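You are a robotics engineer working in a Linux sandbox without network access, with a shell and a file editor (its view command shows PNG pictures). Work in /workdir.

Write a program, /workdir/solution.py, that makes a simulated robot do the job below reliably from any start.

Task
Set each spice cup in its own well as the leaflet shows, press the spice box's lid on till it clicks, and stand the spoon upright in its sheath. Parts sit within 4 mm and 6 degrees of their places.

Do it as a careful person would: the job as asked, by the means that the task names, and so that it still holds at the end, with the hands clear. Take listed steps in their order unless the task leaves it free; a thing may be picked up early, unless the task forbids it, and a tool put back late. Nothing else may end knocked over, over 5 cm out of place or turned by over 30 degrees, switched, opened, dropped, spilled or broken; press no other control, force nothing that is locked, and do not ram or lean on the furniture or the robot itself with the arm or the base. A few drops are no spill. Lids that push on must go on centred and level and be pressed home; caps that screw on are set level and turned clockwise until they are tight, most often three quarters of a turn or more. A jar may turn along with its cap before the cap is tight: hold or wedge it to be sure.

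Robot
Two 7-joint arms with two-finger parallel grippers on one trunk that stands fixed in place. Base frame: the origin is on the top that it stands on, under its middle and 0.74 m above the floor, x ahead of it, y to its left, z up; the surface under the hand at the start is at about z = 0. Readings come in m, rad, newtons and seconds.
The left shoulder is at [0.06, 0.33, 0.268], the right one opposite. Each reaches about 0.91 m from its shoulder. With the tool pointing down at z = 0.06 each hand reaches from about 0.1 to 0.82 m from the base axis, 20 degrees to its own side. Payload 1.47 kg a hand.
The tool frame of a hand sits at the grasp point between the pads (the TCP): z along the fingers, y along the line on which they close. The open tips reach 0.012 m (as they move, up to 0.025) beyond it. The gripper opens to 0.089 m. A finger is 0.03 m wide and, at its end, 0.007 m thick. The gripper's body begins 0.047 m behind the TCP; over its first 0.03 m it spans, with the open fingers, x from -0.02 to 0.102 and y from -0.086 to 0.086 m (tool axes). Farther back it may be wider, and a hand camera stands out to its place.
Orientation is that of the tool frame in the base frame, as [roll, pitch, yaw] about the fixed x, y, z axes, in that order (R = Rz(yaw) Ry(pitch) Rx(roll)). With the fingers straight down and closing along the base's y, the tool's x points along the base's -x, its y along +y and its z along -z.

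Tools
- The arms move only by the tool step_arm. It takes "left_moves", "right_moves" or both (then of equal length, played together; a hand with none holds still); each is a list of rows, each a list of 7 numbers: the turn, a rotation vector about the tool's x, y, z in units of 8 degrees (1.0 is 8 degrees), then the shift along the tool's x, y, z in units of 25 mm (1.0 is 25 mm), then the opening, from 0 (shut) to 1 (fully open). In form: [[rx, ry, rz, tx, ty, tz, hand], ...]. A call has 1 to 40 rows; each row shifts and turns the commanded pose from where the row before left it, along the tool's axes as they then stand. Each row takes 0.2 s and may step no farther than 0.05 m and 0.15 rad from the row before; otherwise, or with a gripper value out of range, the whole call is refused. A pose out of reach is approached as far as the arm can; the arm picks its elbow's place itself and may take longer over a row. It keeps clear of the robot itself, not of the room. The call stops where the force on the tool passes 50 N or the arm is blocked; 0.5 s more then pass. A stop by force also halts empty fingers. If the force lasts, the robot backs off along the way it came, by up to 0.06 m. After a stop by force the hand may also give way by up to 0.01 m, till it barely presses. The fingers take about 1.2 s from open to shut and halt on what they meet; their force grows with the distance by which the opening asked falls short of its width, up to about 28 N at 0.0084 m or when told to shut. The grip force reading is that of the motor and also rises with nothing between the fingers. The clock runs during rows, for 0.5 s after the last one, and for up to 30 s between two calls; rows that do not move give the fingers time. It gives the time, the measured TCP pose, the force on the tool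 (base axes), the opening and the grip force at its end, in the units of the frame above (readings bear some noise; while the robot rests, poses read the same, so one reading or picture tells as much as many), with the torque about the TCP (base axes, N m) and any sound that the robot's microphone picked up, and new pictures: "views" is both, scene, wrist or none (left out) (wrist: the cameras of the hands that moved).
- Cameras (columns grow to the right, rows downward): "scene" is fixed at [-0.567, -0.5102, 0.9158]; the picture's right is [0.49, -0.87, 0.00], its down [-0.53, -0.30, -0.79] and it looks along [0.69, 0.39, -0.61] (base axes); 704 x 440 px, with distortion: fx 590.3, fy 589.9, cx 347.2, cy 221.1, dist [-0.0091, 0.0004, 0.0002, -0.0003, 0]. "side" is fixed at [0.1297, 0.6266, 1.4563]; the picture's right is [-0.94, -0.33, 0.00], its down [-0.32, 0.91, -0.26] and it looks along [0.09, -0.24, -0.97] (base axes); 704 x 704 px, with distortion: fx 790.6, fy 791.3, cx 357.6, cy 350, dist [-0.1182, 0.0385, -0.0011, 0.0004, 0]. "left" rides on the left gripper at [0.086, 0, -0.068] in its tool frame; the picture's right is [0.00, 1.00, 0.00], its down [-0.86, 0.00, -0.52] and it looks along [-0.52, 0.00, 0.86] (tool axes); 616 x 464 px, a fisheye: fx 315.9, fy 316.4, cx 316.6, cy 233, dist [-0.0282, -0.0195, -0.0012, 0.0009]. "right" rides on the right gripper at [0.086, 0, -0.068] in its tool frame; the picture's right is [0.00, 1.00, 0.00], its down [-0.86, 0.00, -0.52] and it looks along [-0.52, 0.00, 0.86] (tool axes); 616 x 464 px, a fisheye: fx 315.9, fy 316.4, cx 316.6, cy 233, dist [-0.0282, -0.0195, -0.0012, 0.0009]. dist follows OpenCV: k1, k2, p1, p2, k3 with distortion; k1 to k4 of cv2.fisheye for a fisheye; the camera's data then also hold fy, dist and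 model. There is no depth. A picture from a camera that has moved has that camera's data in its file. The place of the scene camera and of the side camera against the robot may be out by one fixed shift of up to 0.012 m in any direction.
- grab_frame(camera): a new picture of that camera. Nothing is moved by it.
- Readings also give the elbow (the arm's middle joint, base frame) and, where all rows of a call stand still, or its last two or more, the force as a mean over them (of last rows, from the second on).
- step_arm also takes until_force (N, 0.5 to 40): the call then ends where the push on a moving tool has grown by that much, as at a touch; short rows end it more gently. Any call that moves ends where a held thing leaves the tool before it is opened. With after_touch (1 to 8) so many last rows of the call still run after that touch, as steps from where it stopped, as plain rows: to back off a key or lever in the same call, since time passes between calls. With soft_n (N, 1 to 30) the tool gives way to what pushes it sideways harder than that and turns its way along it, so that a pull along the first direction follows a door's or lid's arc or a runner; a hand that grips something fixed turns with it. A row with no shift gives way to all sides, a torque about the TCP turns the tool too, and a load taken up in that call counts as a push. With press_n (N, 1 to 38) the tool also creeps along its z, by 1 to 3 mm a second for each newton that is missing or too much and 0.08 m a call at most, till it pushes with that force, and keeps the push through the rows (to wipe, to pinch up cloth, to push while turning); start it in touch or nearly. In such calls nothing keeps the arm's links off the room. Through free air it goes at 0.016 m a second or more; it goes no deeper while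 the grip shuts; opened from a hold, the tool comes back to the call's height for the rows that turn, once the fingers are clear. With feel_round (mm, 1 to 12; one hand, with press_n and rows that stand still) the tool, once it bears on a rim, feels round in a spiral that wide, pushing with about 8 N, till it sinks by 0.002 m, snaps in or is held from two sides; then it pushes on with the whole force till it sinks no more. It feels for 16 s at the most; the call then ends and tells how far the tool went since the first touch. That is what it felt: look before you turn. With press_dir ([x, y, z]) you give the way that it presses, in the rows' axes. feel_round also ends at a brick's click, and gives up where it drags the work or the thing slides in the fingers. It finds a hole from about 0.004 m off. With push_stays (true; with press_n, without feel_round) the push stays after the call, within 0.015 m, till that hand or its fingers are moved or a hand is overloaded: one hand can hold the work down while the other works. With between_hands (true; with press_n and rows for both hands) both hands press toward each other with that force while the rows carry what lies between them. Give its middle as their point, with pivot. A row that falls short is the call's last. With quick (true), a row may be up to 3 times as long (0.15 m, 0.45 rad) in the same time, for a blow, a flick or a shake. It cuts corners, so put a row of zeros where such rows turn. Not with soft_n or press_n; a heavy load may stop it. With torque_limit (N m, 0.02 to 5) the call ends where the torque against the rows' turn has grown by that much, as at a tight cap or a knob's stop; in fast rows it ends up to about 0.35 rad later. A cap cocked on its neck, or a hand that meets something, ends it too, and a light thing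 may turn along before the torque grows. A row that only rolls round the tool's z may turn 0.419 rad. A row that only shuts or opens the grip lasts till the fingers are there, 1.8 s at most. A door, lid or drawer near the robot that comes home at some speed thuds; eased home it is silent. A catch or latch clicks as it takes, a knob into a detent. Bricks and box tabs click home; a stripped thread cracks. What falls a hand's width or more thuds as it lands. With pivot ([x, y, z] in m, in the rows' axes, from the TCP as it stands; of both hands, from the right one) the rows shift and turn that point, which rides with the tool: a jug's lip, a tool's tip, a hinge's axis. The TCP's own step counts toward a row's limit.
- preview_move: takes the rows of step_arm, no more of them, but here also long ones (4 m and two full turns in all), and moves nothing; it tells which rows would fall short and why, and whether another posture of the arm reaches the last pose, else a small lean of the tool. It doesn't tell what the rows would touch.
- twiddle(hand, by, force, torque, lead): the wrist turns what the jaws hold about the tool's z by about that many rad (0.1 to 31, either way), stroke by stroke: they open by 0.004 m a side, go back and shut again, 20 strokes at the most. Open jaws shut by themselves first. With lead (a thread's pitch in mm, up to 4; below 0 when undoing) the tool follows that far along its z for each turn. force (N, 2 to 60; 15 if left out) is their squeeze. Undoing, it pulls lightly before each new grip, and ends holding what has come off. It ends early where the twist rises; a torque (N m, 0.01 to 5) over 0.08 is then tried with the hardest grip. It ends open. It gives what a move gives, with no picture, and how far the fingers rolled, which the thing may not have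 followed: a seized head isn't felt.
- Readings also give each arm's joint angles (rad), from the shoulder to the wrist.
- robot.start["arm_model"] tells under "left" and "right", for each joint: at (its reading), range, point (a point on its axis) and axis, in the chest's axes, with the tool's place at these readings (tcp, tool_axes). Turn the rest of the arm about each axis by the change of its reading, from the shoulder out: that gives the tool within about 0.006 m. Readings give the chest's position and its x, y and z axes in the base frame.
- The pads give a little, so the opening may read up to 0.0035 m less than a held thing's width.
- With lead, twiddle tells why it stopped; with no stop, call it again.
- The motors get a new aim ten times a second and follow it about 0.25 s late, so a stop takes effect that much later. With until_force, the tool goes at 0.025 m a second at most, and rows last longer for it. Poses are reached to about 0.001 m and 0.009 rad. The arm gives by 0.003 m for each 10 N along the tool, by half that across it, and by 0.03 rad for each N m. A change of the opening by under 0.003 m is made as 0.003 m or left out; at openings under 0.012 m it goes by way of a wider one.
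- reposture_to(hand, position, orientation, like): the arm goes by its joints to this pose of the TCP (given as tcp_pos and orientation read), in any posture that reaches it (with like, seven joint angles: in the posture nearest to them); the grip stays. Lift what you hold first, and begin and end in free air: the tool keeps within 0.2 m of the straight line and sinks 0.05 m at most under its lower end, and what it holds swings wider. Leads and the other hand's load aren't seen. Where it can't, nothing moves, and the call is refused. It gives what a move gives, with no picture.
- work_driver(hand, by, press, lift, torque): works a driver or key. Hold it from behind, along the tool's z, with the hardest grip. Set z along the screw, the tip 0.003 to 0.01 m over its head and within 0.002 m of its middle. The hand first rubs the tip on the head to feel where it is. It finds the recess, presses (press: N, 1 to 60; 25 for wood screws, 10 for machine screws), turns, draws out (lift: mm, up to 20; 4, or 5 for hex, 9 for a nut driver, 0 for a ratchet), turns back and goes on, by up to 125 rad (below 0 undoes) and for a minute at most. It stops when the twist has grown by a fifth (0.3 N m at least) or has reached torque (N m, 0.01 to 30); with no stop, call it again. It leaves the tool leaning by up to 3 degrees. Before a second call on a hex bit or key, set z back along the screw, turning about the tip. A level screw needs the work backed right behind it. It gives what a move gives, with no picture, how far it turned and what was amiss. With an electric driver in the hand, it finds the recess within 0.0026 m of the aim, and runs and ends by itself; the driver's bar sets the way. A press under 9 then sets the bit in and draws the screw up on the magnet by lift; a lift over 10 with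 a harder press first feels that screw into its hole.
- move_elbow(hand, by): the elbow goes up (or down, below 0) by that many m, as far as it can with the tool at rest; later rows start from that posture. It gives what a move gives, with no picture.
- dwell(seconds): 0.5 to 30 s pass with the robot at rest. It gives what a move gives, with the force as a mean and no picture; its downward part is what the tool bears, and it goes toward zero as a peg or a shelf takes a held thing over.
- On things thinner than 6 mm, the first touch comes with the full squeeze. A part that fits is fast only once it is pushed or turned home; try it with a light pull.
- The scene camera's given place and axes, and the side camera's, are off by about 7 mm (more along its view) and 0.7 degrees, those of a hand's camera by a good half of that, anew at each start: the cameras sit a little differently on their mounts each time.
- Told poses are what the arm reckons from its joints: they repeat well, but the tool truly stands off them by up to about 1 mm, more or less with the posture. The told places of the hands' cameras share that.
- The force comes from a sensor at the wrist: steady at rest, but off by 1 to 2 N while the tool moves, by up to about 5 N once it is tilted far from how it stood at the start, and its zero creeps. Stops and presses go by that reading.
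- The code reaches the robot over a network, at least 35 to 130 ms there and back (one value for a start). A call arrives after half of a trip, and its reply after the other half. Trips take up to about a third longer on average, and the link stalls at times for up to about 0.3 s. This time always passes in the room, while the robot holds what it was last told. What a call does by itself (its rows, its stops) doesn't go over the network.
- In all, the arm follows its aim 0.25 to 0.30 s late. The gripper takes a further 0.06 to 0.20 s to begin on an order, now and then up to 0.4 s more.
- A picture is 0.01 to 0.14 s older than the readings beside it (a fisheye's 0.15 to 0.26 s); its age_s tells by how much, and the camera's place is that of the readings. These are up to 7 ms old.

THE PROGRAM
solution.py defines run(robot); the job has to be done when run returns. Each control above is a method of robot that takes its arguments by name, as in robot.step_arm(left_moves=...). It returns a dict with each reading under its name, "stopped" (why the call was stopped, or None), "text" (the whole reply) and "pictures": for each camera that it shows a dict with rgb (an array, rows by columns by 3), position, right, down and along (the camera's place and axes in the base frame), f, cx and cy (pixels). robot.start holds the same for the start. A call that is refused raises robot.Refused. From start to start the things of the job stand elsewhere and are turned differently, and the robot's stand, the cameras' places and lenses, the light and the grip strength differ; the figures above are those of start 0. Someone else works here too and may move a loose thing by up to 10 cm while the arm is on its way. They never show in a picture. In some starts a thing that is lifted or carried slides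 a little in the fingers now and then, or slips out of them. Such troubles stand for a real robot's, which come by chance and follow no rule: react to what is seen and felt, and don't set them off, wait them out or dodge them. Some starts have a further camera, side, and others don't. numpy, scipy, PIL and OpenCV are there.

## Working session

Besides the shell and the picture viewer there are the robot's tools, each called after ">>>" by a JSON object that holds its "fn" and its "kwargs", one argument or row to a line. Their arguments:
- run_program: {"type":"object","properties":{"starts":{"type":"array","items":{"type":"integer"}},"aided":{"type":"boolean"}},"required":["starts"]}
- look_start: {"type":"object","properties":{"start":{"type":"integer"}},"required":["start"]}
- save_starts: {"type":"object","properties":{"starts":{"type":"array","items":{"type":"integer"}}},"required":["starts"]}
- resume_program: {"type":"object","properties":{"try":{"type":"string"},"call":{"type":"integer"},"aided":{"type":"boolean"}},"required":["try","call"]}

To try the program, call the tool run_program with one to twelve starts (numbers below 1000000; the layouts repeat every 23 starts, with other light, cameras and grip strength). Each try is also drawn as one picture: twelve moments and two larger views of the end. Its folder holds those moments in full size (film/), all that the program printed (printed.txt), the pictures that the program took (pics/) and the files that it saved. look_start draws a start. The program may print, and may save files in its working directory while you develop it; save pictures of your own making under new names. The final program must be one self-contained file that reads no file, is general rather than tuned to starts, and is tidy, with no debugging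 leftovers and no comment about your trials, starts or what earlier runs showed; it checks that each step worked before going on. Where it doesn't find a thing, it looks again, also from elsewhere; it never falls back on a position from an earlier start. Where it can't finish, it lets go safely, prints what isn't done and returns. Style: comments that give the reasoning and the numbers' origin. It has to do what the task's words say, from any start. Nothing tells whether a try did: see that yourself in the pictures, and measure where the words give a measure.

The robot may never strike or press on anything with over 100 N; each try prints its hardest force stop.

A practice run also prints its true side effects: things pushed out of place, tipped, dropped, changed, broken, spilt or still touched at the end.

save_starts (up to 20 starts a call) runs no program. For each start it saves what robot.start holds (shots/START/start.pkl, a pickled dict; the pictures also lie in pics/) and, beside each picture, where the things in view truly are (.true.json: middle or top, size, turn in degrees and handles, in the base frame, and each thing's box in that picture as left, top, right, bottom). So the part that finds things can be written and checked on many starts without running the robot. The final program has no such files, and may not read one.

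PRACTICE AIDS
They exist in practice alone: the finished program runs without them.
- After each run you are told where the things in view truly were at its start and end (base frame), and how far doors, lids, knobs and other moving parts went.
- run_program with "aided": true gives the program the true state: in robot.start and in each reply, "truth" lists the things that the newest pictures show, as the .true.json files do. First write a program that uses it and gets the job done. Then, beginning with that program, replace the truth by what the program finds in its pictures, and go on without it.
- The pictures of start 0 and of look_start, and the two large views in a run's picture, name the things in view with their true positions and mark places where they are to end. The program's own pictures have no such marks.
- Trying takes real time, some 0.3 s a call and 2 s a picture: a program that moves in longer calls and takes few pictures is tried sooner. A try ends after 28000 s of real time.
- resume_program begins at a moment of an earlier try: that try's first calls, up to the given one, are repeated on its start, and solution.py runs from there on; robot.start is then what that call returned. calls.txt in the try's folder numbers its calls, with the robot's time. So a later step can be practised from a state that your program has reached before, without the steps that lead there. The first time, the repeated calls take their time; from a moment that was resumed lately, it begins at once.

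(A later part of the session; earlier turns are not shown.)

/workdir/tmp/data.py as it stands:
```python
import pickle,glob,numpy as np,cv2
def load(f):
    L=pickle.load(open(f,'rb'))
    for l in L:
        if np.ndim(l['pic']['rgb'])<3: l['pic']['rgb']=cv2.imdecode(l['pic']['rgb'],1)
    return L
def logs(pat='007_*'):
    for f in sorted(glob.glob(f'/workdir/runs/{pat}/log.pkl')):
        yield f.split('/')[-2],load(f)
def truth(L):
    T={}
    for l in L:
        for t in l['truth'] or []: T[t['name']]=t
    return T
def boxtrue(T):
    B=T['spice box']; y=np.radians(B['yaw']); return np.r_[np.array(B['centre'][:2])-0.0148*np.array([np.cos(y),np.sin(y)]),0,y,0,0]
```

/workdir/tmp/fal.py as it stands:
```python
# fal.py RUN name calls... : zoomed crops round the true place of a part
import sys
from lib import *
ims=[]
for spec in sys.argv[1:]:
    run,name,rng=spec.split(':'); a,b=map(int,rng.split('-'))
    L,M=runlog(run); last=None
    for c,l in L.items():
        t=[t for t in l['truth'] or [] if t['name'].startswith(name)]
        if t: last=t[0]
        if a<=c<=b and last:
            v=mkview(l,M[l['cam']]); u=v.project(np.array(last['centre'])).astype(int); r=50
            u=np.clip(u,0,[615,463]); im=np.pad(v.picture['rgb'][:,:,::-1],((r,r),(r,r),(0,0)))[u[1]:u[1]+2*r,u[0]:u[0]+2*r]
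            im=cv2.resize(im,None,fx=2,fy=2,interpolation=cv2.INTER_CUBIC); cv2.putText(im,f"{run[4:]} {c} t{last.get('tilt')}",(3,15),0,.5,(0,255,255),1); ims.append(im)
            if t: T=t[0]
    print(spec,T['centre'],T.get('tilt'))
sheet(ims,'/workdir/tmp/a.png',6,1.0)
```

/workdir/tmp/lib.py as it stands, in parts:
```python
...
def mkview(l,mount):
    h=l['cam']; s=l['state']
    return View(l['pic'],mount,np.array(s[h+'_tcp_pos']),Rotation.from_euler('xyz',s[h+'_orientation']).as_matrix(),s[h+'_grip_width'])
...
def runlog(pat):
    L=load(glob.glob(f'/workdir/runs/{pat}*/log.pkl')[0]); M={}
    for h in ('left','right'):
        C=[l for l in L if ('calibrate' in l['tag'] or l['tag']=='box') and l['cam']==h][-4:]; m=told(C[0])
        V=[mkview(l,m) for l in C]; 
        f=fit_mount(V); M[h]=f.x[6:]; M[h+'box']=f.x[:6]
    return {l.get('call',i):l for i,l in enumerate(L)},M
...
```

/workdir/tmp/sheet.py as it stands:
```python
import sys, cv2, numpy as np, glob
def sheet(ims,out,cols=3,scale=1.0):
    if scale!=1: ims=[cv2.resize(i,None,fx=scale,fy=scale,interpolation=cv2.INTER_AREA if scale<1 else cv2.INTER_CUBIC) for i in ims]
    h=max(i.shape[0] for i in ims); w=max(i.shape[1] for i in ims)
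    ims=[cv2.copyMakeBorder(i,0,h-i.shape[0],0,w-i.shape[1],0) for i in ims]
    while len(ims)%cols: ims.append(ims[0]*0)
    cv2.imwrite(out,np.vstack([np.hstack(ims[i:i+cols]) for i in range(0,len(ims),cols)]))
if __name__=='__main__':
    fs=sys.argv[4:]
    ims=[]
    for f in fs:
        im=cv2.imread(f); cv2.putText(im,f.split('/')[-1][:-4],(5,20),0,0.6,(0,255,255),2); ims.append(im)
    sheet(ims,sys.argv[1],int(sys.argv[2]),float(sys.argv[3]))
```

```bash
cd /workdir/tmp; python fal.py 034_start126:salt:100-135 034_start128:chilli:95-117; sed -n 1,280p ../src/c_find.py
```

```text
034_start126:salt:100-135 [0.35, 0.207, 0.043] 0
034_start128:chilli:95-117 [0.47, 0.107, 0.034] 58

# --------------------------------------------------------------------------- finding the parts

# A cup's rim is a bright line, but round the white salt only its outer edge shows.
CUP_RIMS = [Edge(ring(CUP_RIM[0], CUP_H), "white", "ridge"),
            Edge(ring(CUP_RIM[1], CUP_H), "white", "fall"),
            Edge(ring(CUP_RIM[1], CUP_H), "grey", "step")]
# In shade the rim is dull, and the edge of the darker spice within it shows best.
FALLEN_RIMS = [*CUP_RIMS[:2], Edge(ring(SPICE_R, CUP_H), "white", "rise")]
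CUP_BODY = np.vstack([ring(CUP_FOOT_R, 0), cylinder(CUP_R, 0.004, CUP_H)])
LID_EDGES = [Edge(ring(radius, LID_H), "white", kind)
             for radius, kind in zip(LID_RING, ("rise", "fall"))]
BOX_OUTLINE = Edge(ring(BOX_R - 0.001, BOX_SHOULDER), "white", "fall")
SHEATH_EDGE = Edge(ring(SHEATH_HOLE_R, SHEATH_TOP, (SHEATH_OUT, 0.0)), "grey", "rise")
CLOSED_BOX_EDGES = [SHEATH_EDGE, *(edge._replace(points=edge.points + [0, 0, LID_HOME])
                                   for edge in LID_EDGES)]
STAND_BODY = block(*[[-STAND_HALF, STAND_HALF]] * 2, [0.0, STAND_H])
# The handle with its rounded ends, and the bowl as half an ellipsoid with its back toward y.
SPOON_BODIES = [np.vstack([cylinder(HANDLE_R, 0.0025, HANDLE_L - 0.0025),
                           cylinder(HANDLE_R - 0.002, 0.0, HANDLE_L)]),
                np.vstack([ring(np.cos(rise), np.sin(rise), count=16) for rise in (0, 0.5, 1, 1.4)])
                [:, [0, 2, 1]] * [BOWL_HALF_W, BOWL_DEPTH, BOWL_HALF_L]
                + [0.0, BOWL_FACE, SPOON_L - BOWL_HALF_L]]

SLIDES = [0.01, 0.01, 0, 0, 0, 0]  # the slack of a round thing that stands on the table
SLIDES_AND_TURNS = [0.01, 0.01, 0, 0.1, 0, 0]
# The box's slack and that of a hand's camera, which is about 4 mm and 0.4 degrees off its told place.
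CALIBRATES = SLIDES_AND_TURNS + [0.004] * 3 + [0.4 * DEG] * 3
TUMBLES = [0.01, 0.01, 0.01, 0, 0.2, 0.2]  # that of a round thing that has fallen


def best_fit(fits, quality, shown=0.5):
    good = [fit for fit in fits if fit.quality > quality and fit.shown > shown]
    return max(good, key=lambda fit: fit.quality * fit.shown, default=None)


def fit_cup(views, start, slack, place=frame, hidden=(), rims=CUP_RIMS):
    return max((fit_edges(views, [rim], start, slack, place, hidden, (6, 3, 2.5)) for rim in rims),
               key=lambda fit: fit.quality)


def fit_lid(views, start, slack, place=frame, hidden=()):
    return fit_edges(views, LID_EDGES, start, slack, place, hidden)


def fit_spoon(views, start, slack, place=frame, hidden=()):
    return fit_cover(views, SPOON_BODIES, [start], slack, place, hidden)


def fit_box(views, box, filled=(), hidden=(), slack=CALIBRATES):
    """Fit the box by its rim, its sheath and its empty wells; to calibrate, the mount too."""
    edges = [Edge(ring(WELL_R, WELL_TOP, well_centre(np.zeros(6), well)), "grey", "step")
             for well in WELLS.values() if well not in filled]
    edges += [Edge(ring(RIM_R, RIM_TOP), "white", "ridge"), SHEATH_EDGE]
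    hidden = [*hidden, *(cylinder(CUP_R + 0.003, WELL_TOP, FLOOR + CUP_H, well_centre(box, well))
                         for well in filled)]
    reaches = (12, 8, 4, 2.5) if slack is CALIBRATES else (8, 4, 2.5)
    return fit_edges(views, edges, box, slack, hidden=hidden, reaches=reaches)


def sheath_turns(view, foot):
    """The directions from the box's foot in which the picture may show the black sheath."""
    turns = np.arange(0, 360, 2) * DEG
    tints = [view.tint_at(disc(0.8 * SHEATH_R, foot[2] + 0.9 * SHEATH_TOP, spot))
             for spot in foot[:2] + SHEATH_OUT * unit(turns)]
    light = np.array([np.nan if tint is None else tint[2] for tint in tints])
    # The sheath has under two thirds of the brightness of the table 12 degrees to each side.
    dark = np.nan_to_num(np.minimum(np.roll(light, 6), np.roll(light, -6)) - light)
    return turns[(dark == ndimage.maximum_filter(dark, 21, mode="wrap")) & (dark > 0.4)]


def spot_box(view, filled=(), hidden=()):
    """Search the picture for a disc of the box's size with the sheath at its side."""
    fits = []
    for centre in round_patches(view, RIM_TOP, (0.05, 0.095), (0.108, 0.125), 0.004)[:3]:
        # Its height is left free to take up the error of a camera that is not calibrated yet.
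        foot = fit_edges([view], [BOX_OUTLINE], upright(centre), [0.01] * 3 + [0] * 3,
                         hidden=hidden, reaches=(20, 10, 5)).x
        for turn in sheath_turns(view, foot):
            fit = fit_box([view], np.r_[upright(foot, turn=turn), view.mount], filled, hidden)
            if abs(fit.x[3] - turn) < 8 * DEG:
                fits.append(fit)
    return best_fit(fits, 0.68, 0.3 if filled else 0.5)


def fit_mount(views):
    """Fit the box and the camera's mount to several views; None if too few show the box.

    The fit to a single view mixes up the two, but does tell where the box is in that picture.
    Making these agree first leaves the fit to the edges only a short way to go.
    """
    spotted = [(view, fit.x) for view in views if (fit := spot_box(view))]
    if len(spotted) < 2:
        return None
    start = np.r_[spotted[-1][1][:6], views[0].mount]

    def drawn(view, x):
        return view.project(put(ring(RIM_R, RIM_TOP, count=6), *frame(x)), x[6:]).ravel()

    def terms(y):
        return np.hstack([y, *(drawn(view, start + y * CALIBRATES) - drawn(view, x)
                               for view, x in spotted)])

    return fit_box(views, start + least_squares(terms, np.zeros(12)).x * CALIBRATES)


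def spot_closed_box(view, hidden=()):
    lid = spot_lid(view, LID_HOME)
    turns = sheath_turns(view, upright(lid.x)) if lid else []
    return best_fit([fit_edges([view], CLOSED_BOX_EDGES, upright(lid.x, turn=turn),
                               SLIDES_AND_TURNS, hidden=hidden) for turn in turns], 0.65)


def spice_gap(tint, name):
    """How far a colour is from that of a spice.

    Brightness counts less, as it changes with shade, and so does the last of a vivid colour's
    weakest channel, which is mostly noise and glare.
    """
    tint, usual = (np.clip(each, -0.8, 0.9) for each in (tint, SPICE_TINTS[name]))
    return np.linalg.norm((tint - usual) * [1, 1, 0.4], axis=-1)


def spice_tint(view, cup):
    return view.tint_at(put(disc(0.6 * CUP_R, CUP_H - 0.002), *frame(cup)))


def spot_cups(view):
    """The cups that stand on the table, each as its place and the colour of its spice."""
    cups = []
    for centre in round_patches(view, CUP_H, (0, 0.022), (0.03, 0.04), 0.002):
        tint = spice_tint(view, upright(centre))
        if tint is not None and min(spice_gap(tint, name) for name in WELLS) < 0.4:
            fit = fit_cup([view], upright(centre), SLIDES, rims=CUP_RIMS[:2])
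            tint = spice_tint(view, fit.x)
            # Other round things match a rim along three quarters of it at the most.
            if fit.quality > 0.8 and fit.shown > 0.6 and tint is not None:
                cups.append((fit.x, tint))
    return cups


def spot_lid(view, height=0.0):
    centres = round_patches(view, height + LID_H, LID_RING, (0.108, 0.125), 0.004)[:3]
    # The box, which is as big, matches half of these edges at the most.
    return best_fit([fit_lid([view], upright(centre, height), SLIDES) for centre in centres], 0.65)


def fit_stand(views, stand):
    """Fit the stand with the spoon in it, whose bowl may face any of its four sides."""
    bodies = [STAND_BODY, *(body + [0, 0, FLOOR] for body in SPOON_BODIES)]
    stand = fit_cover(views, bodies, [stand], [0.005, 0.005, 0, 0.4, 0, 0]).x
    fits = [fit_cover(views, bodies, [upright(stand, turn=stand[3] + quarter * np.pi / 2)],
                     [0.001, 0.001, 0, 0.03, 0, 0]) for quarter in range(4)]
    return max(fits, key=lambda fit: fit.quality)


def spot_stand(view, cups):
    """Brown spices are of the wood's colour, so the places of the cups are passed over."""
    fits = []
    for centre in round_patches(view, STAND_H, (0, 0.02), (0.035, 0.045), 0.002):
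        tint = view.tint_at(disc(0.7 * STAND_HALF, STAND_H, centre))
        if (tint is not None and np.linalg.norm(tint[:2] - WOOD_TINT) < 0.25
                and all(distance(cup, centre) > 0.035 for cup in cups)):
            fits.append(fit_stand([view], upright(centre)))
    return best_fit(fits, 0.9)


def ovals(layer, levels):
    """The outlines of the patches that are oval where the layer is cut at one of the levels."""
    for level in levels:
        for outline in cv2.findContours(np.uint8(layer > level), cv2.RETR_LIST,
                                        cv2.CHAIN_APPROX_SIMPLE)[0]:
            sums = cv2.moments(outline)
            if (area := sums["m00"]) > 300:
                spread = np.array([[sums["mu20"], sums["mu11"]], [sums["mu11"], sums["mu02"]]]) / area
                # No shape of the same spread is as big as the ellipse; a square has 0.955 of it.
                if area > 0.965 * 4 * np.pi * np.sqrt(np.linalg.det(spread)):
                    yield (np.array([sums["m10"], sums["m01"]]) / area
                           + ring(2, 0)[:, :2] @ np.linalg.cholesky(spread).T)


def guess_mouths(view, name):
    """Places for a cup whose spice is an oval of its own colour or, in shade, a dark one.

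    A disc's outline tells its distance and its slant, but not to which side it slants.
    """
    light = np.log(cv2.GaussianBlur(view.layers["white"], (0, 0), 1) + 4)
    for outline in (*ovals(spice_gap(view.tint, name), (0.2, 0.3, 0.45, 0.6)),
                    *ovals(light, np.arange(2, 5.5, 0.15))):
        rays = view.rays(outline)
        sight = rays.sum(0) / np.linalg.norm(rays.sum(0))
        spread, ways = np.linalg.eigh(np.cov(rays.T, bias=True))
        mouth = view.eye + sight * SPICE_R / np.sqrt(2 * spread[2])
        slant = np.arccos(np.sqrt(spread[1] / spread[2]))
        for side in (1, -1):
            axis = side * np.sin(slant) * ways[:, 1] - np.cos(slant) * sight
            yield tilted(mouth - CUP_H * axis, axis)


def fit_mouths(views, name, near, hidden):
    """Fits of a cup at any tilt, by its rim. Each comes with the number of views that face it."""
    tried = []
    for place in (each for view in views for each in guess_mouths(view, name)):
        foot, axes = frame(place)
        mouth, lowest = foot + CUP_H * axes[:, 2], put(CUP_BODY, foot, axes)[:, 2].min()
        if (distance(place, near) > 0.12 or not -0.015 < lowest < 0.055
                or any(np.linalg.norm(np.r_[foot, mouth] - other) < 0.006 for other in tried)):
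            continue
        tried.append(np.r_[foot, mouth])
        facing = [view for view in views if (view.eye - mouth) @ axes[:, 2]
                  > np.cos(75 * DEG) * np.linalg.norm(view.eye - mouth)]
        if facing:
            yield fit_cup(facing, place, TUMBLES, hidden=hidden, rims=FALLEN_RIMS), len(facing)


def fit_upside_down(views, near, hidden):
    fit = fit_edges(views, [Edge(ring(CUP_FOOT_R, CUP_H), "grey", "step")], upright(near), SLIDES,
                    hidden=hidden, reaches=(12, 6, 3, 2.5))
    return fit._replace(x=tilted([*fit.x[:2], CUP_H], [0, 0, -1]))


def fit_lying(views, near, hidden):
    """Fits of a cup on its side by its outline, for when its mouth is in shade or out of sight.

    Its steel mirrors the table, and stands out only on top, where it mirrors the ceiling.
    """
    arc = CUP_R * unit(np.linspace(40, 140, 7) * DEG) + [0, CUP_R]
    top_and_mouth = [np.array([[end * CUP_H / 2, *point] for end in (1, -1) for point in arc]),
                     ring(CUP_R, CUP_H / 2, (0, CUP_R))[:, [2, 0, 1]]]
    for turn in np.arange(0, 360, 60) * DEG:
        fit = fit_cover(views, top_and_mouth, [upright(near, turn=turn)],
                        [0.01, 0.01, 0, 0.4, 0, 0], hidden=hidden, layer="thing")
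        axis = np.append(unit(fit.x[3]), 0)
        yield fit._replace(x=tilted(np.append(fit.x[:2], CUP_R) - CUP_H / 2 * axis, axis))


def spot_fallen_cup(views, name, near, lookalikes, known):
    """The fit with the most in its favour.

    One view is matched just as well by the wrong slant, and about half of any by chance.
    """
    overturned = [fit_upside_down(views, near, lookalikes), *fit_lying(views, near, known)]
    found = [*fit_mouths(views, name, near, lookalikes), *((fit, len(views)) for fit in overturned)]
    rated = [((fit.quality - 0.5) * fit.shown * count, fit) for fit, count in found
             if fit.quality > 0.62 and fit.shown > 0.4]
    print("fallen cup", [(round(e, 2), round(f.quality, 2), round(f.shown, 2), round(tilt_of(f.x) / DEG)) for e, f in rated])  # DEV
    return max(rated, key=lambda each: each[0], default=(0, None))[1]


def spot_fallen_lid(views, near):
    """A lid comes down about where it was let go, but one side may stay up on the box."""
    axes = [(0, 0, 1), *((*(0.22 * unit(side * 60 * DEG)), 1) for side in range(6))]
    fits = [fit_edges(views, LID_EDGES, tilted([*near[:2], 0.02], axis), TUMBLES,
                      reaches=(30, 20, 10, 5, 2.5)) for axis in axes]
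    print("fallen lid", [(round(f.quality, 2), round(f.shown, 2), round(tilt_of(f.x) / DEG)) for f in fits])  # DEV
    return best_fit(fits, 0.6, 0.3)


def spot_fallen_spoon(views, near, hidden):
    """Keep the cells of space that are wood from all sides, and fit the spoon along their length."""
    ticks, heights = np.arange(-0.12, 0.12, 0.003), np.arange(0.002, 0.115, 0.003)
    cells = np.stack(np.meshgrid(near[0] + ticks, near[1] + ticks, heights), -1)
    wood = np.array([view.values(view.layers["wood"] * view.masked(hidden), view.project(cells), 0)
                     for view in views])
    solid = (wood.min(0) >= 0) & ((wood > 0).sum(0) >= min(3, len(views)))
    labels, _ = ndimage.label(solid, np.ones((3, 3, 3)))
    fits = []
    for label in np.flatnonzero(np.bincount(labels[solid], minlength=1) > 40):
        lump = cells[labels == label]
        middle, length = lump.mean(0), np.linalg.eigh(np.cov(lump.T))[1][:, 2]
        # The bowl is never down in a hole, so the foot is reckoned from its end.
        starts = [tilted(middle + (((lump - middle) @ axis).max() - SPOON_L) * axis, axis, turn)
                  for axis in (length, -length) for turn in np.arange(0, 360, 30) * DEG]
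        fits.append(fit_cover(views, SPOON_BODIES, starts, [0.003] * 3 + [0.3, 0.05, 0.05],
                             hidden=hidden))
    print("fallen spoon", [(round(f.quality, 2), round(f.shown, 2), round(tilt_of(f.x) / DEG)) for f in fits])  # DEV
    return best_fit(fits, 0.65, 0.3)
```

View /workdir/tmp/a.png

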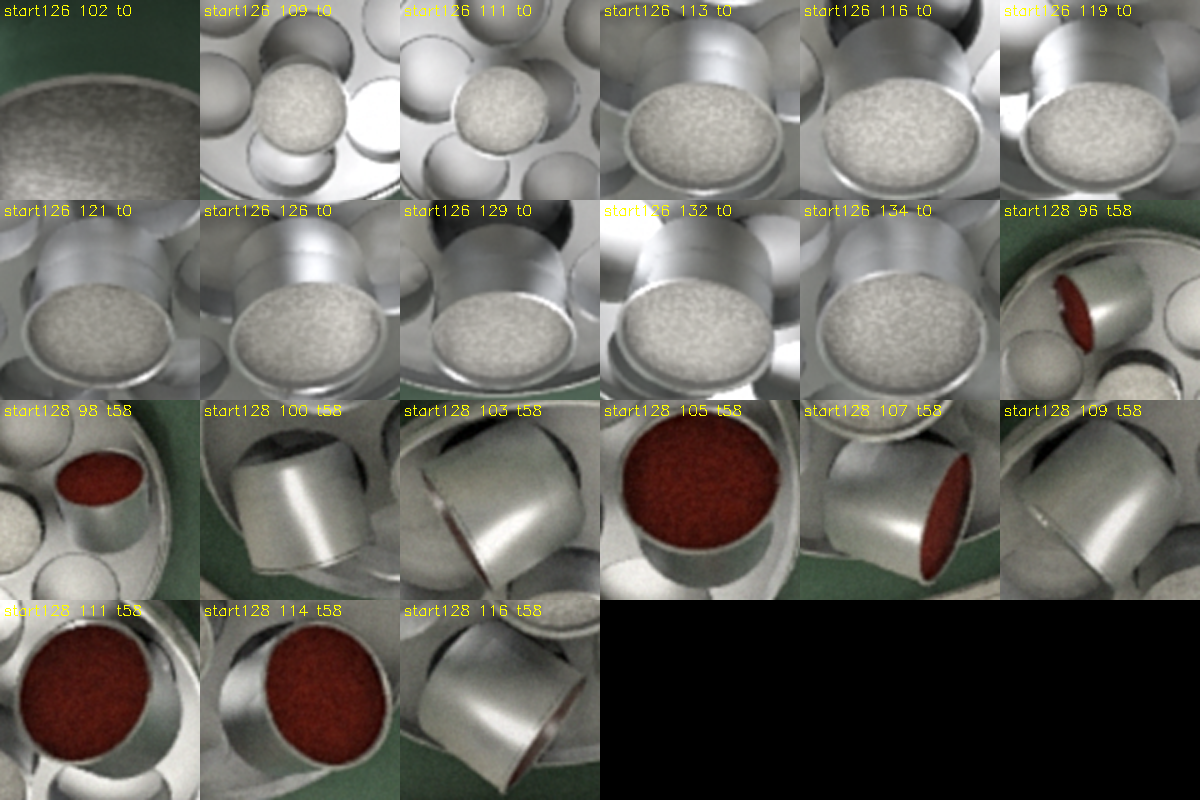

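```bash
cd /workdir; grep -A4 DROP runs/034_start121/out.txt | cut -c1-220; grep -A3 DROP runs/034_start125/out.txt | cut -c1-220| tail -4; tail -8 runs/034_start121/calls.txt | cut -c1-250; grep -B4 -m1 "finger met" runs/034_start128/out.txt | cut -c1-200; cat src/b_view.py
```

```text
[70] MOVED DROP salt 0.45 -35 -19 -0.009 -0.002
[73]    seat_cup/put_home/carry/go l t=146.3 p=[0.4098, 0.2967, 0.1475] w=0.0 F=[-1.2, -0.1, -0.1] J=[-0.4, -0.7, 0.7, 3.1, -0.4, 0.1, 0.6]  
[73] Setback: the salt slipped out of the fingers.
[73] STEP 2
[73] Setback: a move was refused: row 1 steps farther than a row can; nothing moved.
[319] MOVED DROP cumin 0.76 6 21 0.018 -0.008
[322]    seat_cup/put_home/carry/go r t=574.1 p=[0.264, -0.0607, 0.1329] w=0.0 F=[0.1, -0.3, -0.6] J=[0.7, -0.2, 0.4, 2.5, -0.3, 1.0, 0.4]  
[322] Setback: the cumin slipped out of the fingers.
[322] STEP 7
66 129.4 s step_arm
67 132.2 s step_arm
68 134.2 s step_arm
69 135.0 s step_arm
70 136.5 s step_arm
71 138.6 s step_arm
72 140.5 s step_arm
73 146.3 s step_arm
[120]    seat_cup/fetch/approach/travel/go l t=245.6 p=[0.4529, 0.0983, 0.1702] w=0.0694 F=[-0.4, 0.0, 0.1] J=[0.6, 0.0, -0.0, 2.2, 0.0, 0.9, 1.0]  
[121]    seat_cup/fetch/approach/go l t=247.0 p=[0.5195, 0.1283, 0.1513] w=0.0694 F=[-1.0, -0.2, 0.3] J=[0.4, 0.4, -0.2, 1.7, 0.4, 1.4, 0.6]  
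[122]    seat_cup/fetch/take/go l t=248.6 p=[0.495, 0.1186, 0.0915] w=0.0694 F=[-0.2, 0.4, 0.4] J=[0.5, 0.5, -0.2, 1.8, 0.4, 1.2, 0.5]  
[123]    seat_cup/fetch/take/feel l t=251.9 p=[0.4813, 0.1123, 0.0624] w=0.0694 F=[-0.4, -0.2, 1.0] J=[0.5, 0.5, -0.2, 1.9, 0.4, 1.1, 0.5] stopped in row 14 (left hand): the force on the tool changed 
[123] Setback: a finger met something at the chilli.

# ------------------------------------------------------------------------------------ pictures

class View:
    """One picture of a hand camera, with what is needed to measure in it.

    The camera's pose comes from that of the TCP and from mount, its place and rotation vector in
    the tool's axes. mount is the hand's own array, so a calibration also improves older pictures.
    """

    def __init__(self, picture, mount, tcp, axes, width):
        self.picture, self.mount, self.tcp, self.axes = picture, mount, tcp, axes
        self.focal, self.centre = (picture["f"], picture["fy"]), (picture["cx"], picture["cy"])
        rgb = np.asarray(picture["rgb"], np.float32)
        self.layers = {"grey": rgb.mean(2), "white": rgb.min(2)}
        self.clear = self._mask_hand(width)
        light = np.log(self.layers["grey"] + 4)  # the 4 keeps noise in black from counting
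        self.layers["grain"] = (cv2.GaussianBlur(light, (0, 0), 1)
                                - cv2.GaussianBlur(light, (0, 0), 3))

        soft = cv2.GaussianBlur(rgb, (0, 0), 1.0) + 4
        tint = np.log(np.dstack([soft[..., 0] / soft[..., 1], soft[..., 2] / soft[..., 1],
                                 soft.mean(2)]))
        green = (self.clear & (tint[..., 0] < -0.1) & (tint[..., 1] > -0.4)
                 & (tint[..., 0] + tint[..., 1] < -0.24))
        self.tint = tint - np.median(tint[green if green.sum() > 500 else self.clear], 0)
        # Glare takes the table's colour part of the way to grey, but never off that line.
        greyness = self.tint[..., :2] @ GREY_TINT / (GREY_TINT @ GREY_TINT)
        aside = np.linalg.norm(self.tint[..., :2] - greyness[..., None] * GREY_TINT, axis=2)
        self.layers["table"] = (np.clip((0.8 - greyness) / 0.25, 0, 1)
                                * np.clip((0.2 - aside) / 0.08, 0, 1)).astype(np.float32)
        self.layers["thing"] = 1 - 2 * self.layers["table"]
        # From -1 to 1, with 0 halfway between the warmth (red over blue) of table and wood.
        warmth = (self.tint[..., 0] - self.tint[..., 1]) / (WOOD_TINT[0] - WOOD_TINT[1])
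        self.layers["wood"] = np.clip(4 * warmth - 2, -1, 1)

    @property
    def eye(self):
        return put(self.mount[:3], self.tcp, self.axes)

    def _bend(self, angle):
        """OpenCV's fisheye model, whose polynomial would fold back beyond the lens's field."""
        return angle * np.polyval([*self.picture["dist"][3::-1], 1], np.minimum(angle, 1.3) ** 2)

    def project(self, points, mount=None):
        """Pixels (column, row) of points."""
        mount = self.mount if mount is None else mount
        seen = (points - self.tcp) @ self.axes - mount[:3]
        seen = seen @ Rotation.from_rotvec(mount[3:]).as_matrix()
        off = np.maximum(np.hypot(seen[..., 0], seen[..., 1]), 1e-9)
        scale = self._bend(np.arctan2(off, seen[..., 2])) / off
        return seen[..., :2] * scale[..., None] * self.focal + self.centre

    def rays(self, pixels):
        """The directions in which pixels look."""
        flat = (pixels - self.centre) / self.focal
        off, angles = np.maximum(np.linalg.norm(flat, axis=1), 1e-9), np.linspace(0, 1.3, 200)
        angle = np.interp(off, self._bend(angles), angles)
        seen = np.c_[flat * (np.sin(angle) / off)[:, None], np.cos(angle)]
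        return Rotation.from_rotvec(self.mount[3:]).apply(seen) @ self.axes.T

    def unmasked(self):
        """The same picture for measuring a held part, which may come right up to the fingers."""
        view = copy(self)
        view.clear = np.ones_like(self.clear)
        return view

    def masked(self, bodies, clear=None):
        """The clear pixels, less those covered by convex bodies (each given by points)."""
        mask = (self.clear if clear is None else clear).astype(np.uint8)
        for body in bodies:
            cv2.fillConvexPoly(mask, cv2.convexHull(self.project(body).astype(np.int32)), 0)
        return mask > 0

    def _mask_hand(self, width):
        """Pixels that show neither the hand nor the black corners outside the lens's circle."""
        rows, columns = np.indices(self.layers["grey"].shape)
        right, down = (columns - self.centre[0]) / self.focal[0], (rows - self.centre[1]) / self.focal[1]
        inside = (np.hypot(right, down) < 0.96) & (down < 0.56)  # the hand's body fills the rest
        tip, bodies = tip_reach(width), []
        for side in (1, -1):
            # Fingertip, finger and linkage as (outer thickness, front, back), 3 mm oversize.
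            for out, front, back in ((0.010, 0.003, -0.021), (0.017, -0.018, -0.05),
                                     (0.05, -0.04, -0.07)):
                part = block([-0.018, 0.018], side * (width / 2 + np.array([-0.002, out])),
                             [tip + front, tip + back])
                bodies.append(put(part, self.tcp, self.axes))
        return self.masked(bodies, inside)

    def values(self, layer, pixels, order=1):
        return ndimage.map_coordinates(layer, [pixels[..., 1], pixels[..., 0]], order=order, cval=0)

    def tint_at(self, points):
        """The median colour at those of the points that are in view; None if most are not."""
        pixels = self.project(points)
        shown = self.values(self.clear, pixels, 0)
        if shown.mean() < 0.5:
            return None
        columns, rows = pixels[shown].round().astype(int).T
        return np.median(self.tint[rows, columns], 0)


# An edge is a closed loop of points, the layer to look in and what the layer does there going
# outward: "rise", "fall", "step" (either of them) or "ridge" (a thin bright line).
Edge = namedtuple("Edge", "points layer kind")
Fit = namedtuple("Fit", "x quality shown")


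def match_edge(view, edge, pixels, clear, reach):
    """Search across a projected edge, by up to reach pixels, for where the picture has it.

    Returns for each point the outward direction, the pixel found, whether the point is in view
    and whether an edge was there.
    """
    along = np.roll(pixels, -1, 0) - np.roll(pixels, 1, 0)
    along /= np.linalg.norm(along, axis=1, keepdims=True) + 1e-9
    outward = np.c_[-along[:, 1], along[:, 0]]
    steps = np.arange(-reach - 3, reach + 3.01, 0.25)
    lines = pixels[:, None] + steps[:, None] * outward[:, None]
    profile = np.mean([view.values(view.layers[edge.layer], lines + s * along[:, None])
                       for s in (-1, 0, 1)], 0)
    if edge.kind == "ridge":
        answer = -16 * ndimage.gaussian_filter1d(profile, 4, axis=1, order=2)
    else:
        slope = 4 * ndimage.gaussian_filter1d(profile, 3, axis=1, order=1)
        answer = {"rise": slope, "fall": -slope, "step": abs(slope)}[edge.kind]
    peaks = (answer >= np.roll(answer, 1, 1)) & (answer >= np.roll(answer, -1, 1))
    nearness = np.exp(-0.5 * (steps / reach) ** 2) * (abs(steps) <= reach)
    rated = answer * peaks * nearness
    best, index = rated.argmax(1), np.arange(len(pixels))
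    shown = view.values(clear, pixels, 0) & view.values(clear, lines[index, best], 0)
    # Noise alone gives up to about 1.5 grey levels a pixel.
    return outward, lines[index, best], shown, shown & (rated[index, best] > 1.5)


def fit_edges(views, edges, start, slack, place=frame, hidden=(), reaches=(8, 4, 2.5)):
    """Adjust the numbers x till a part's edges, put at place(x), lie on those in the pictures.

    slack says how far each number may well be from its start, 0 to keep it. Six more numbers, if
    there are any, are the camera's mount. What lies behind the hidden bodies is left out. The
    quality is the share of the points in view that end within a pixel of an edge.
    """
    start, slack = np.array(start, float), np.array(slack, float)
    scale = np.diag(slack)[slack > 0]
    masks = [view.masked(hidden) for view in views]
    points = np.vstack([edge.points for edge in edges])
    ends = np.cumsum([len(edge.points) for edge in edges])[:-1]

    def drawn(y):
        x = start + y @ scale
        placed = put(points, *place(x))
        return [view.project(placed, x[6:] if len(x) > 6 else None) for view in views]

    def misses(y, matches):
        return np.concatenate([((pixels - found) * outward).sum(1)[hit]
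                               for pixels, (outward, found, _, hit) in zip(drawn(y), matches)])

    def terms(y, matches, noise):
        miss = misses(y, matches) / noise  # Cauchy's loss lets stray edges count for little
        return np.r_[np.sign(miss) * np.sqrt(np.log1p(miss ** 2)), y]

    y = np.zeros(len(scale))
    for reach in reaches:
        matches = []
        for view, mask, pixels in zip(views, masks, drawn(y)):
            found = [match_edge(view, edge, loop, mask, reach)
                     for edge, loop in zip(edges, np.split(pixels, ends))]
            matches.append([np.concatenate(column) for column in zip(*found)])
        y = least_squares(terms, y, args=(matches, max(0.4, reach / 6)),
                          xtol=1e-4, ftol=1e-4, max_nfev=25).x
    shown = np.concatenate([match[2] for match in matches])
    quality = (abs(misses(y, matches)) < 1).sum() / max(shown.sum(), 1)
    return Fit(start + y @ scale, quality, shown.mean())


def fit_cover(views, bodies, starts, slack, place=frame, hidden=(), layer="wood"):
    """As fit_edges, but moves convex bodies to cover where the layer is above zero and little else.

    It goes on from the best of the starts. The quality is the share of such pixels in what the
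    bodies cover, less their share in the fringe round it.
    """
    scale = np.diag(slack)[np.array(slack) > 0]
    scores = [view.layers[layer] * view.masked(hidden) for view in views]

    def covers(x):
        placed = place(x)
        for view, score in zip(views, scores):
            cover = np.zeros(score.shape, np.uint8)
            for body in bodies:
                corners = (16 * view.project(put(body, *placed))).astype(np.int32)
                cv2.fillConvexPoly(cover, cv2.convexHull(corners), 1, shift=4)
            yield score, cover

    def gain(x):
        return sum(cv2.mean(score, cover)[0] * cv2.countNonZero(cover)
                   for score, cover in covers(x))

    start, y = max(starts, key=gain), np.zeros(len(scale))
    for size in (1.0, 0.25):
        simplex = np.vstack([y, y + size * np.eye(len(y))])
        # Going as far as the slack costs as much as ten pixels.
        y = minimize(lambda y: 10 * y @ y - gain(start + y @ scale), y, method="Nelder-Mead",
                     options={"initial_simplex": simplex, "xatol": 0.01, "fatol": 1}).x
    inside, outside = [], []
    for score, cover in covers(start + y @ scale):
        inside.extend(score[cover > 0])
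        outside.extend(score[cv2.dilate(cover, np.ones((9, 9))) > cv2.dilate(cover, None)])
    shares = [np.sum(np.greater(each, 0)) / max(np.count_nonzero(each), 1)
              for each in (inside, outside)]
    return Fit(start + y @ scale, shares[0] - shares[1],
               np.count_nonzero(inside) / max(len(inside), 1))


def round_patches(view, height, inner, outer, cell):
    """Places, best first, where a band of radii (inner) is no table but a wider band (outer) is.

    The picture is laid flat on the plane at that height first, so that circles there are round.
    """
    eye = view.eye
    span = 1.6 * (eye[2] - height)  # out to 58 degrees off the vertical; flatter views smear
    ticks = np.arange(-span, span, cell)
    grid = np.stack(np.meshgrid(eye[0] + ticks, eye[1] + ticks, indexing="ij"), -1)
    pixels = view.project(np.dstack([grid, np.full(grid.shape[:2], height)]))
    shown = view.values(view.clear, pixels, 0).astype(np.float32)
    table = view.values(view.layers["table"], pixels) * shown
    size = int(outer[1] / cell)
    radius = cell * np.hypot(*np.mgrid[-size:size + 1, -size:size + 1])

    def share(band):
        kernel = ((radius >= band[0]) & (radius <= band[1])).astype(np.float32)
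        part, whole = (cv2.filter2D(layer, -1, kernel / kernel.sum(), borderType=0)
                       for layer in (table, shown))
        return part / np.maximum(whole, 1e-3), whole

    (within, seen), (around, _) = share(inner), share(outer)
    score = (around - within) * (seen > 0.55) * (distance(grid, eye) < span)
    score = cv2.GaussianBlur(score, (0, 0), 1.5)  # so that a flat peak has one highest cell
    peaks = (score == ndimage.maximum_filter(score, 2 * size)) & (score > 0.25)
    return grid[peaks][np.argsort(-score[peaks])]
```

```bash
cd /workdir/tmp; cat lib.py; cat t5.py; cat mkfallen.py; cat > t6.py <<'E'
from lib import *
L,M=runlog('034_start126')
ims=[]
for c in (113,116,119,121):
    v=mkview(L[c],M[L[c]['cam']])
    g=v.layers['grey']; light=np.log(g+4)
    fine=cv2.GaussianBlur(light,(0,0),0.7)-cv2.medianBlur(np.float32(cv2.GaussianBlur(light,(0,0),0.7)),5)
    e=cv2.medianBlur(np.uint8(np.clip(abs(fine)*4000,0,255)),11)
    ims.append(v.picture['rgb'][:,:,::-1].copy()); ims.append(cv2.cvtColor(np.uint8(np.clip(e*3.,0,255)),cv2.COLOR_GRAY2BGR))
sheet(ims,'a.png',4,0.5)
E
python t6.py
```

```text
import sys,pickle,glob,numpy as np,cv2
from data import *
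from sheet import sheet
np.set_printoptions(precision=4,suppress=True,linewidth=200)
for f in sorted(glob.glob('/workdir/src/[a-z]_*.py')): exec(compile(open(f).read(),f,'exec'))
def mkview(l,mount):
    h=l['cam']; s=l['state']
    return View(l['pic'],mount,np.array(s[h+'_tcp_pos']),Rotation.from_euler('xyz',s[h+'_orientation']).as_matrix(),s[h+'_grip_width'])
def draw(v,edges,placed=None,scale=2,im=None,col=(0,0,255)):
    if im is None: im=cv2.resize(np.ascontiguousarray(v.picture['rgb'][:,:,::-1]),None,fx=scale,fy=scale,interpolation=cv2.INTER_CUBIC)
    for e in edges:
        p=e.points if hasattr(e,'points') else e
        for u in v.project(put(p,*placed) if placed else p): cv2.circle(im,tuple(np.round((u+0.5)*scale-0.5).astype(int)),1,col,-1)
    return im
def runlog(pat):
    L=load(glob.glob(f'/workdir/runs/{pat}*/log.pkl')[0]); M={}
    for h in ('left','right'):
        C=[l for l in L if ('calibrate' in l['tag'] or l['tag']=='box') and l['cam']==h][-4:]; m=told(C[0])
        V=[mkview(l,m) for l in C]; 
        f=fit_mount(V); M[h]=f.x[6:]; M[h+'box']=f.x[:6]
    return {l.get('call',i):l for i,l in enumerate(L)},M
def tplace(l,name):
    t=[t for t in l['truth'] if t['name'].startswith(name)]
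    if not t: return None
    t=t[0]
    if name=='spice box': return boxtrue({name:t})
    return np.r_[t['centre'][:2],t['foot_top_z'][0],t['yaw']*DEG,0,0]

def told(l):
    h=l['cam']; s=l['state']; A=Rotation.from_euler('xyz',s[h+'_orientation']).as_matrix(); p=l['pic']
    return np.r_[(p['position']-s[h+'_tcp_pos'])@A, Rotation.from_matrix(A.T@np.array([p['right'],p['down'],p['along']]).T).as_rotvec()]
from lib import *
import sys,time,builtins
from multiprocessing import Pool
_p=print
import lib; lib.print=lambda *a: None
DS=pickle.load(open('fallen.pkl','rb'))
def setup(r):
    tb=Table(); tb.__dict__.update(r['table']); tb.loose=dict(tb.loose); tb.loose.pop(r['name'],None)
    V=[mkview(l,r['mount']) for l in r['logs']]; c=np.array(r['truth']['centre'])
    pos=distance(r['mid'],c)<0.07
    inbox=distance(c,tb.box)<0.11
    near=(c+[.006,.005,0] if not inbox else r['mid']) if pos else r['mid']
    return tb,V,c,pos,inbox,near
def one(i):
    r=DS[i]; tb,V,c,pos,inbox,near=setup(r); t0=time.process_time()
    def show(f): return (round(float(f.quality),2),round(float(f.shown),2),round(tilt_of(f.x)/DEG),round(float(np.linalg.norm(put(np.array([0,0,.021]),*frame(f.x))-c)*1e3)))
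    M=list(fit_mouths(V,r['name'],near,tb.lookalikes())); t1=time.process_time()
    f=spot_fallen_cup(V,r['name'],near,tb.lookalikes(),tb.bodies())
    ok=f is not None and show(f)[3]<6 and abs(show(f)[2]-r['truth'].get('tilt',0))<12
    ev=lambda m,n:(round(float((m.quality-.5)*m.shown*n),2),n,*show(m)); good=[ev(*m) for m in M if show(m[0])[3]<6]; bad=[ev(*m) for m in M if show(m[0])[3]>=6]
    return ('ok  ' if ok else 'none' if f is None else 'BAD '),pos,f"{i} {r['run']} {r['call']} {r['name'][:5]} t{r['truth'].get('tilt',0)} {'box' if inbox else ''} {'' if pos else 'NEG'} -> {f and show(f)} good {max(good,default=None)} bad {max(bad,default=None)} n{len(M)} {t1-t0:.1f}s"
if __name__=='__main__':
    idx=[int(a) for a in sys.argv[1:] if a.isdigit()] or range(len(DS))
    R=Pool(2).map(one,idx)
    for s,pos,l in R:
        if 'all' in sys.argv or (s!='ok  ' if pos else s=='BAD '): _p(s,l)
    _p(sum(s=='ok  ' for s,p,l in R if p),'of',sum(p for s,p,l in R), 'neg',sum(not p for s,p,l in R))
# dataset of look_round view sets with truth and table state
from lib import *
import zlib,os,re
out=[]
for d in sorted(glob.glob('/workdir/runs/0[1-9]*')):
    run=os.path.basename(d)
    if run<'019' or not os.path.exists(d+'/snaps.pkl'): continue
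    txt=open(d+'/out.txt').read()
    ends=[int(x) for x in re.findall(r'^\[(\d+)\] (?:fallen|lying) cup',txt,re.M)]
    if not ends: continue
    L=load(d+'/log.pkl')
    S={c:pickle.loads(zlib.decompress(b)) for c,b in pickle.load(open(d+'/snaps.pkl','rb')).items()}
    T={}; cur=[]; seen={}
    for l in L:
        for t in l['truth'] or []: T[t['name']]=t
        if 'look_round' in l['tag']: cur.append(l)
        else: cur=[]
        if l['call'] in ends and cur:
            s=S[max(c for c in S if c<l['call'])]
            if s['table']['box'] is None or not 2<=s['index']<=8: cur=[]; continue
            name=list(WELLS)[s['index']-2]; t=T.get(name+' cup')
            if t:
                mid=np.mean([x['state'][x['cam']+'_tcp_pos'] for x in cur],0)
                key=(name,tuple(np.round(t['centre'],2)),bool(distance(mid,t['centre'])<0.07))
                seen[key]=seen.get(key,0)+1
                if seen[key]<=(2 if key[2] else 1):
                    out.append(dict(run=run,call=l['call'],name=name,truth=t,mid=mid,table=s['table'],mount=s['mounts'][l['cam']=='left'],logs=[dict(x,truth=None) for x in cur]))
            cur=[]
pickle.dump(out,open('/workdir/tmp/fallen.pkl','wb')); print(len(out))
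```

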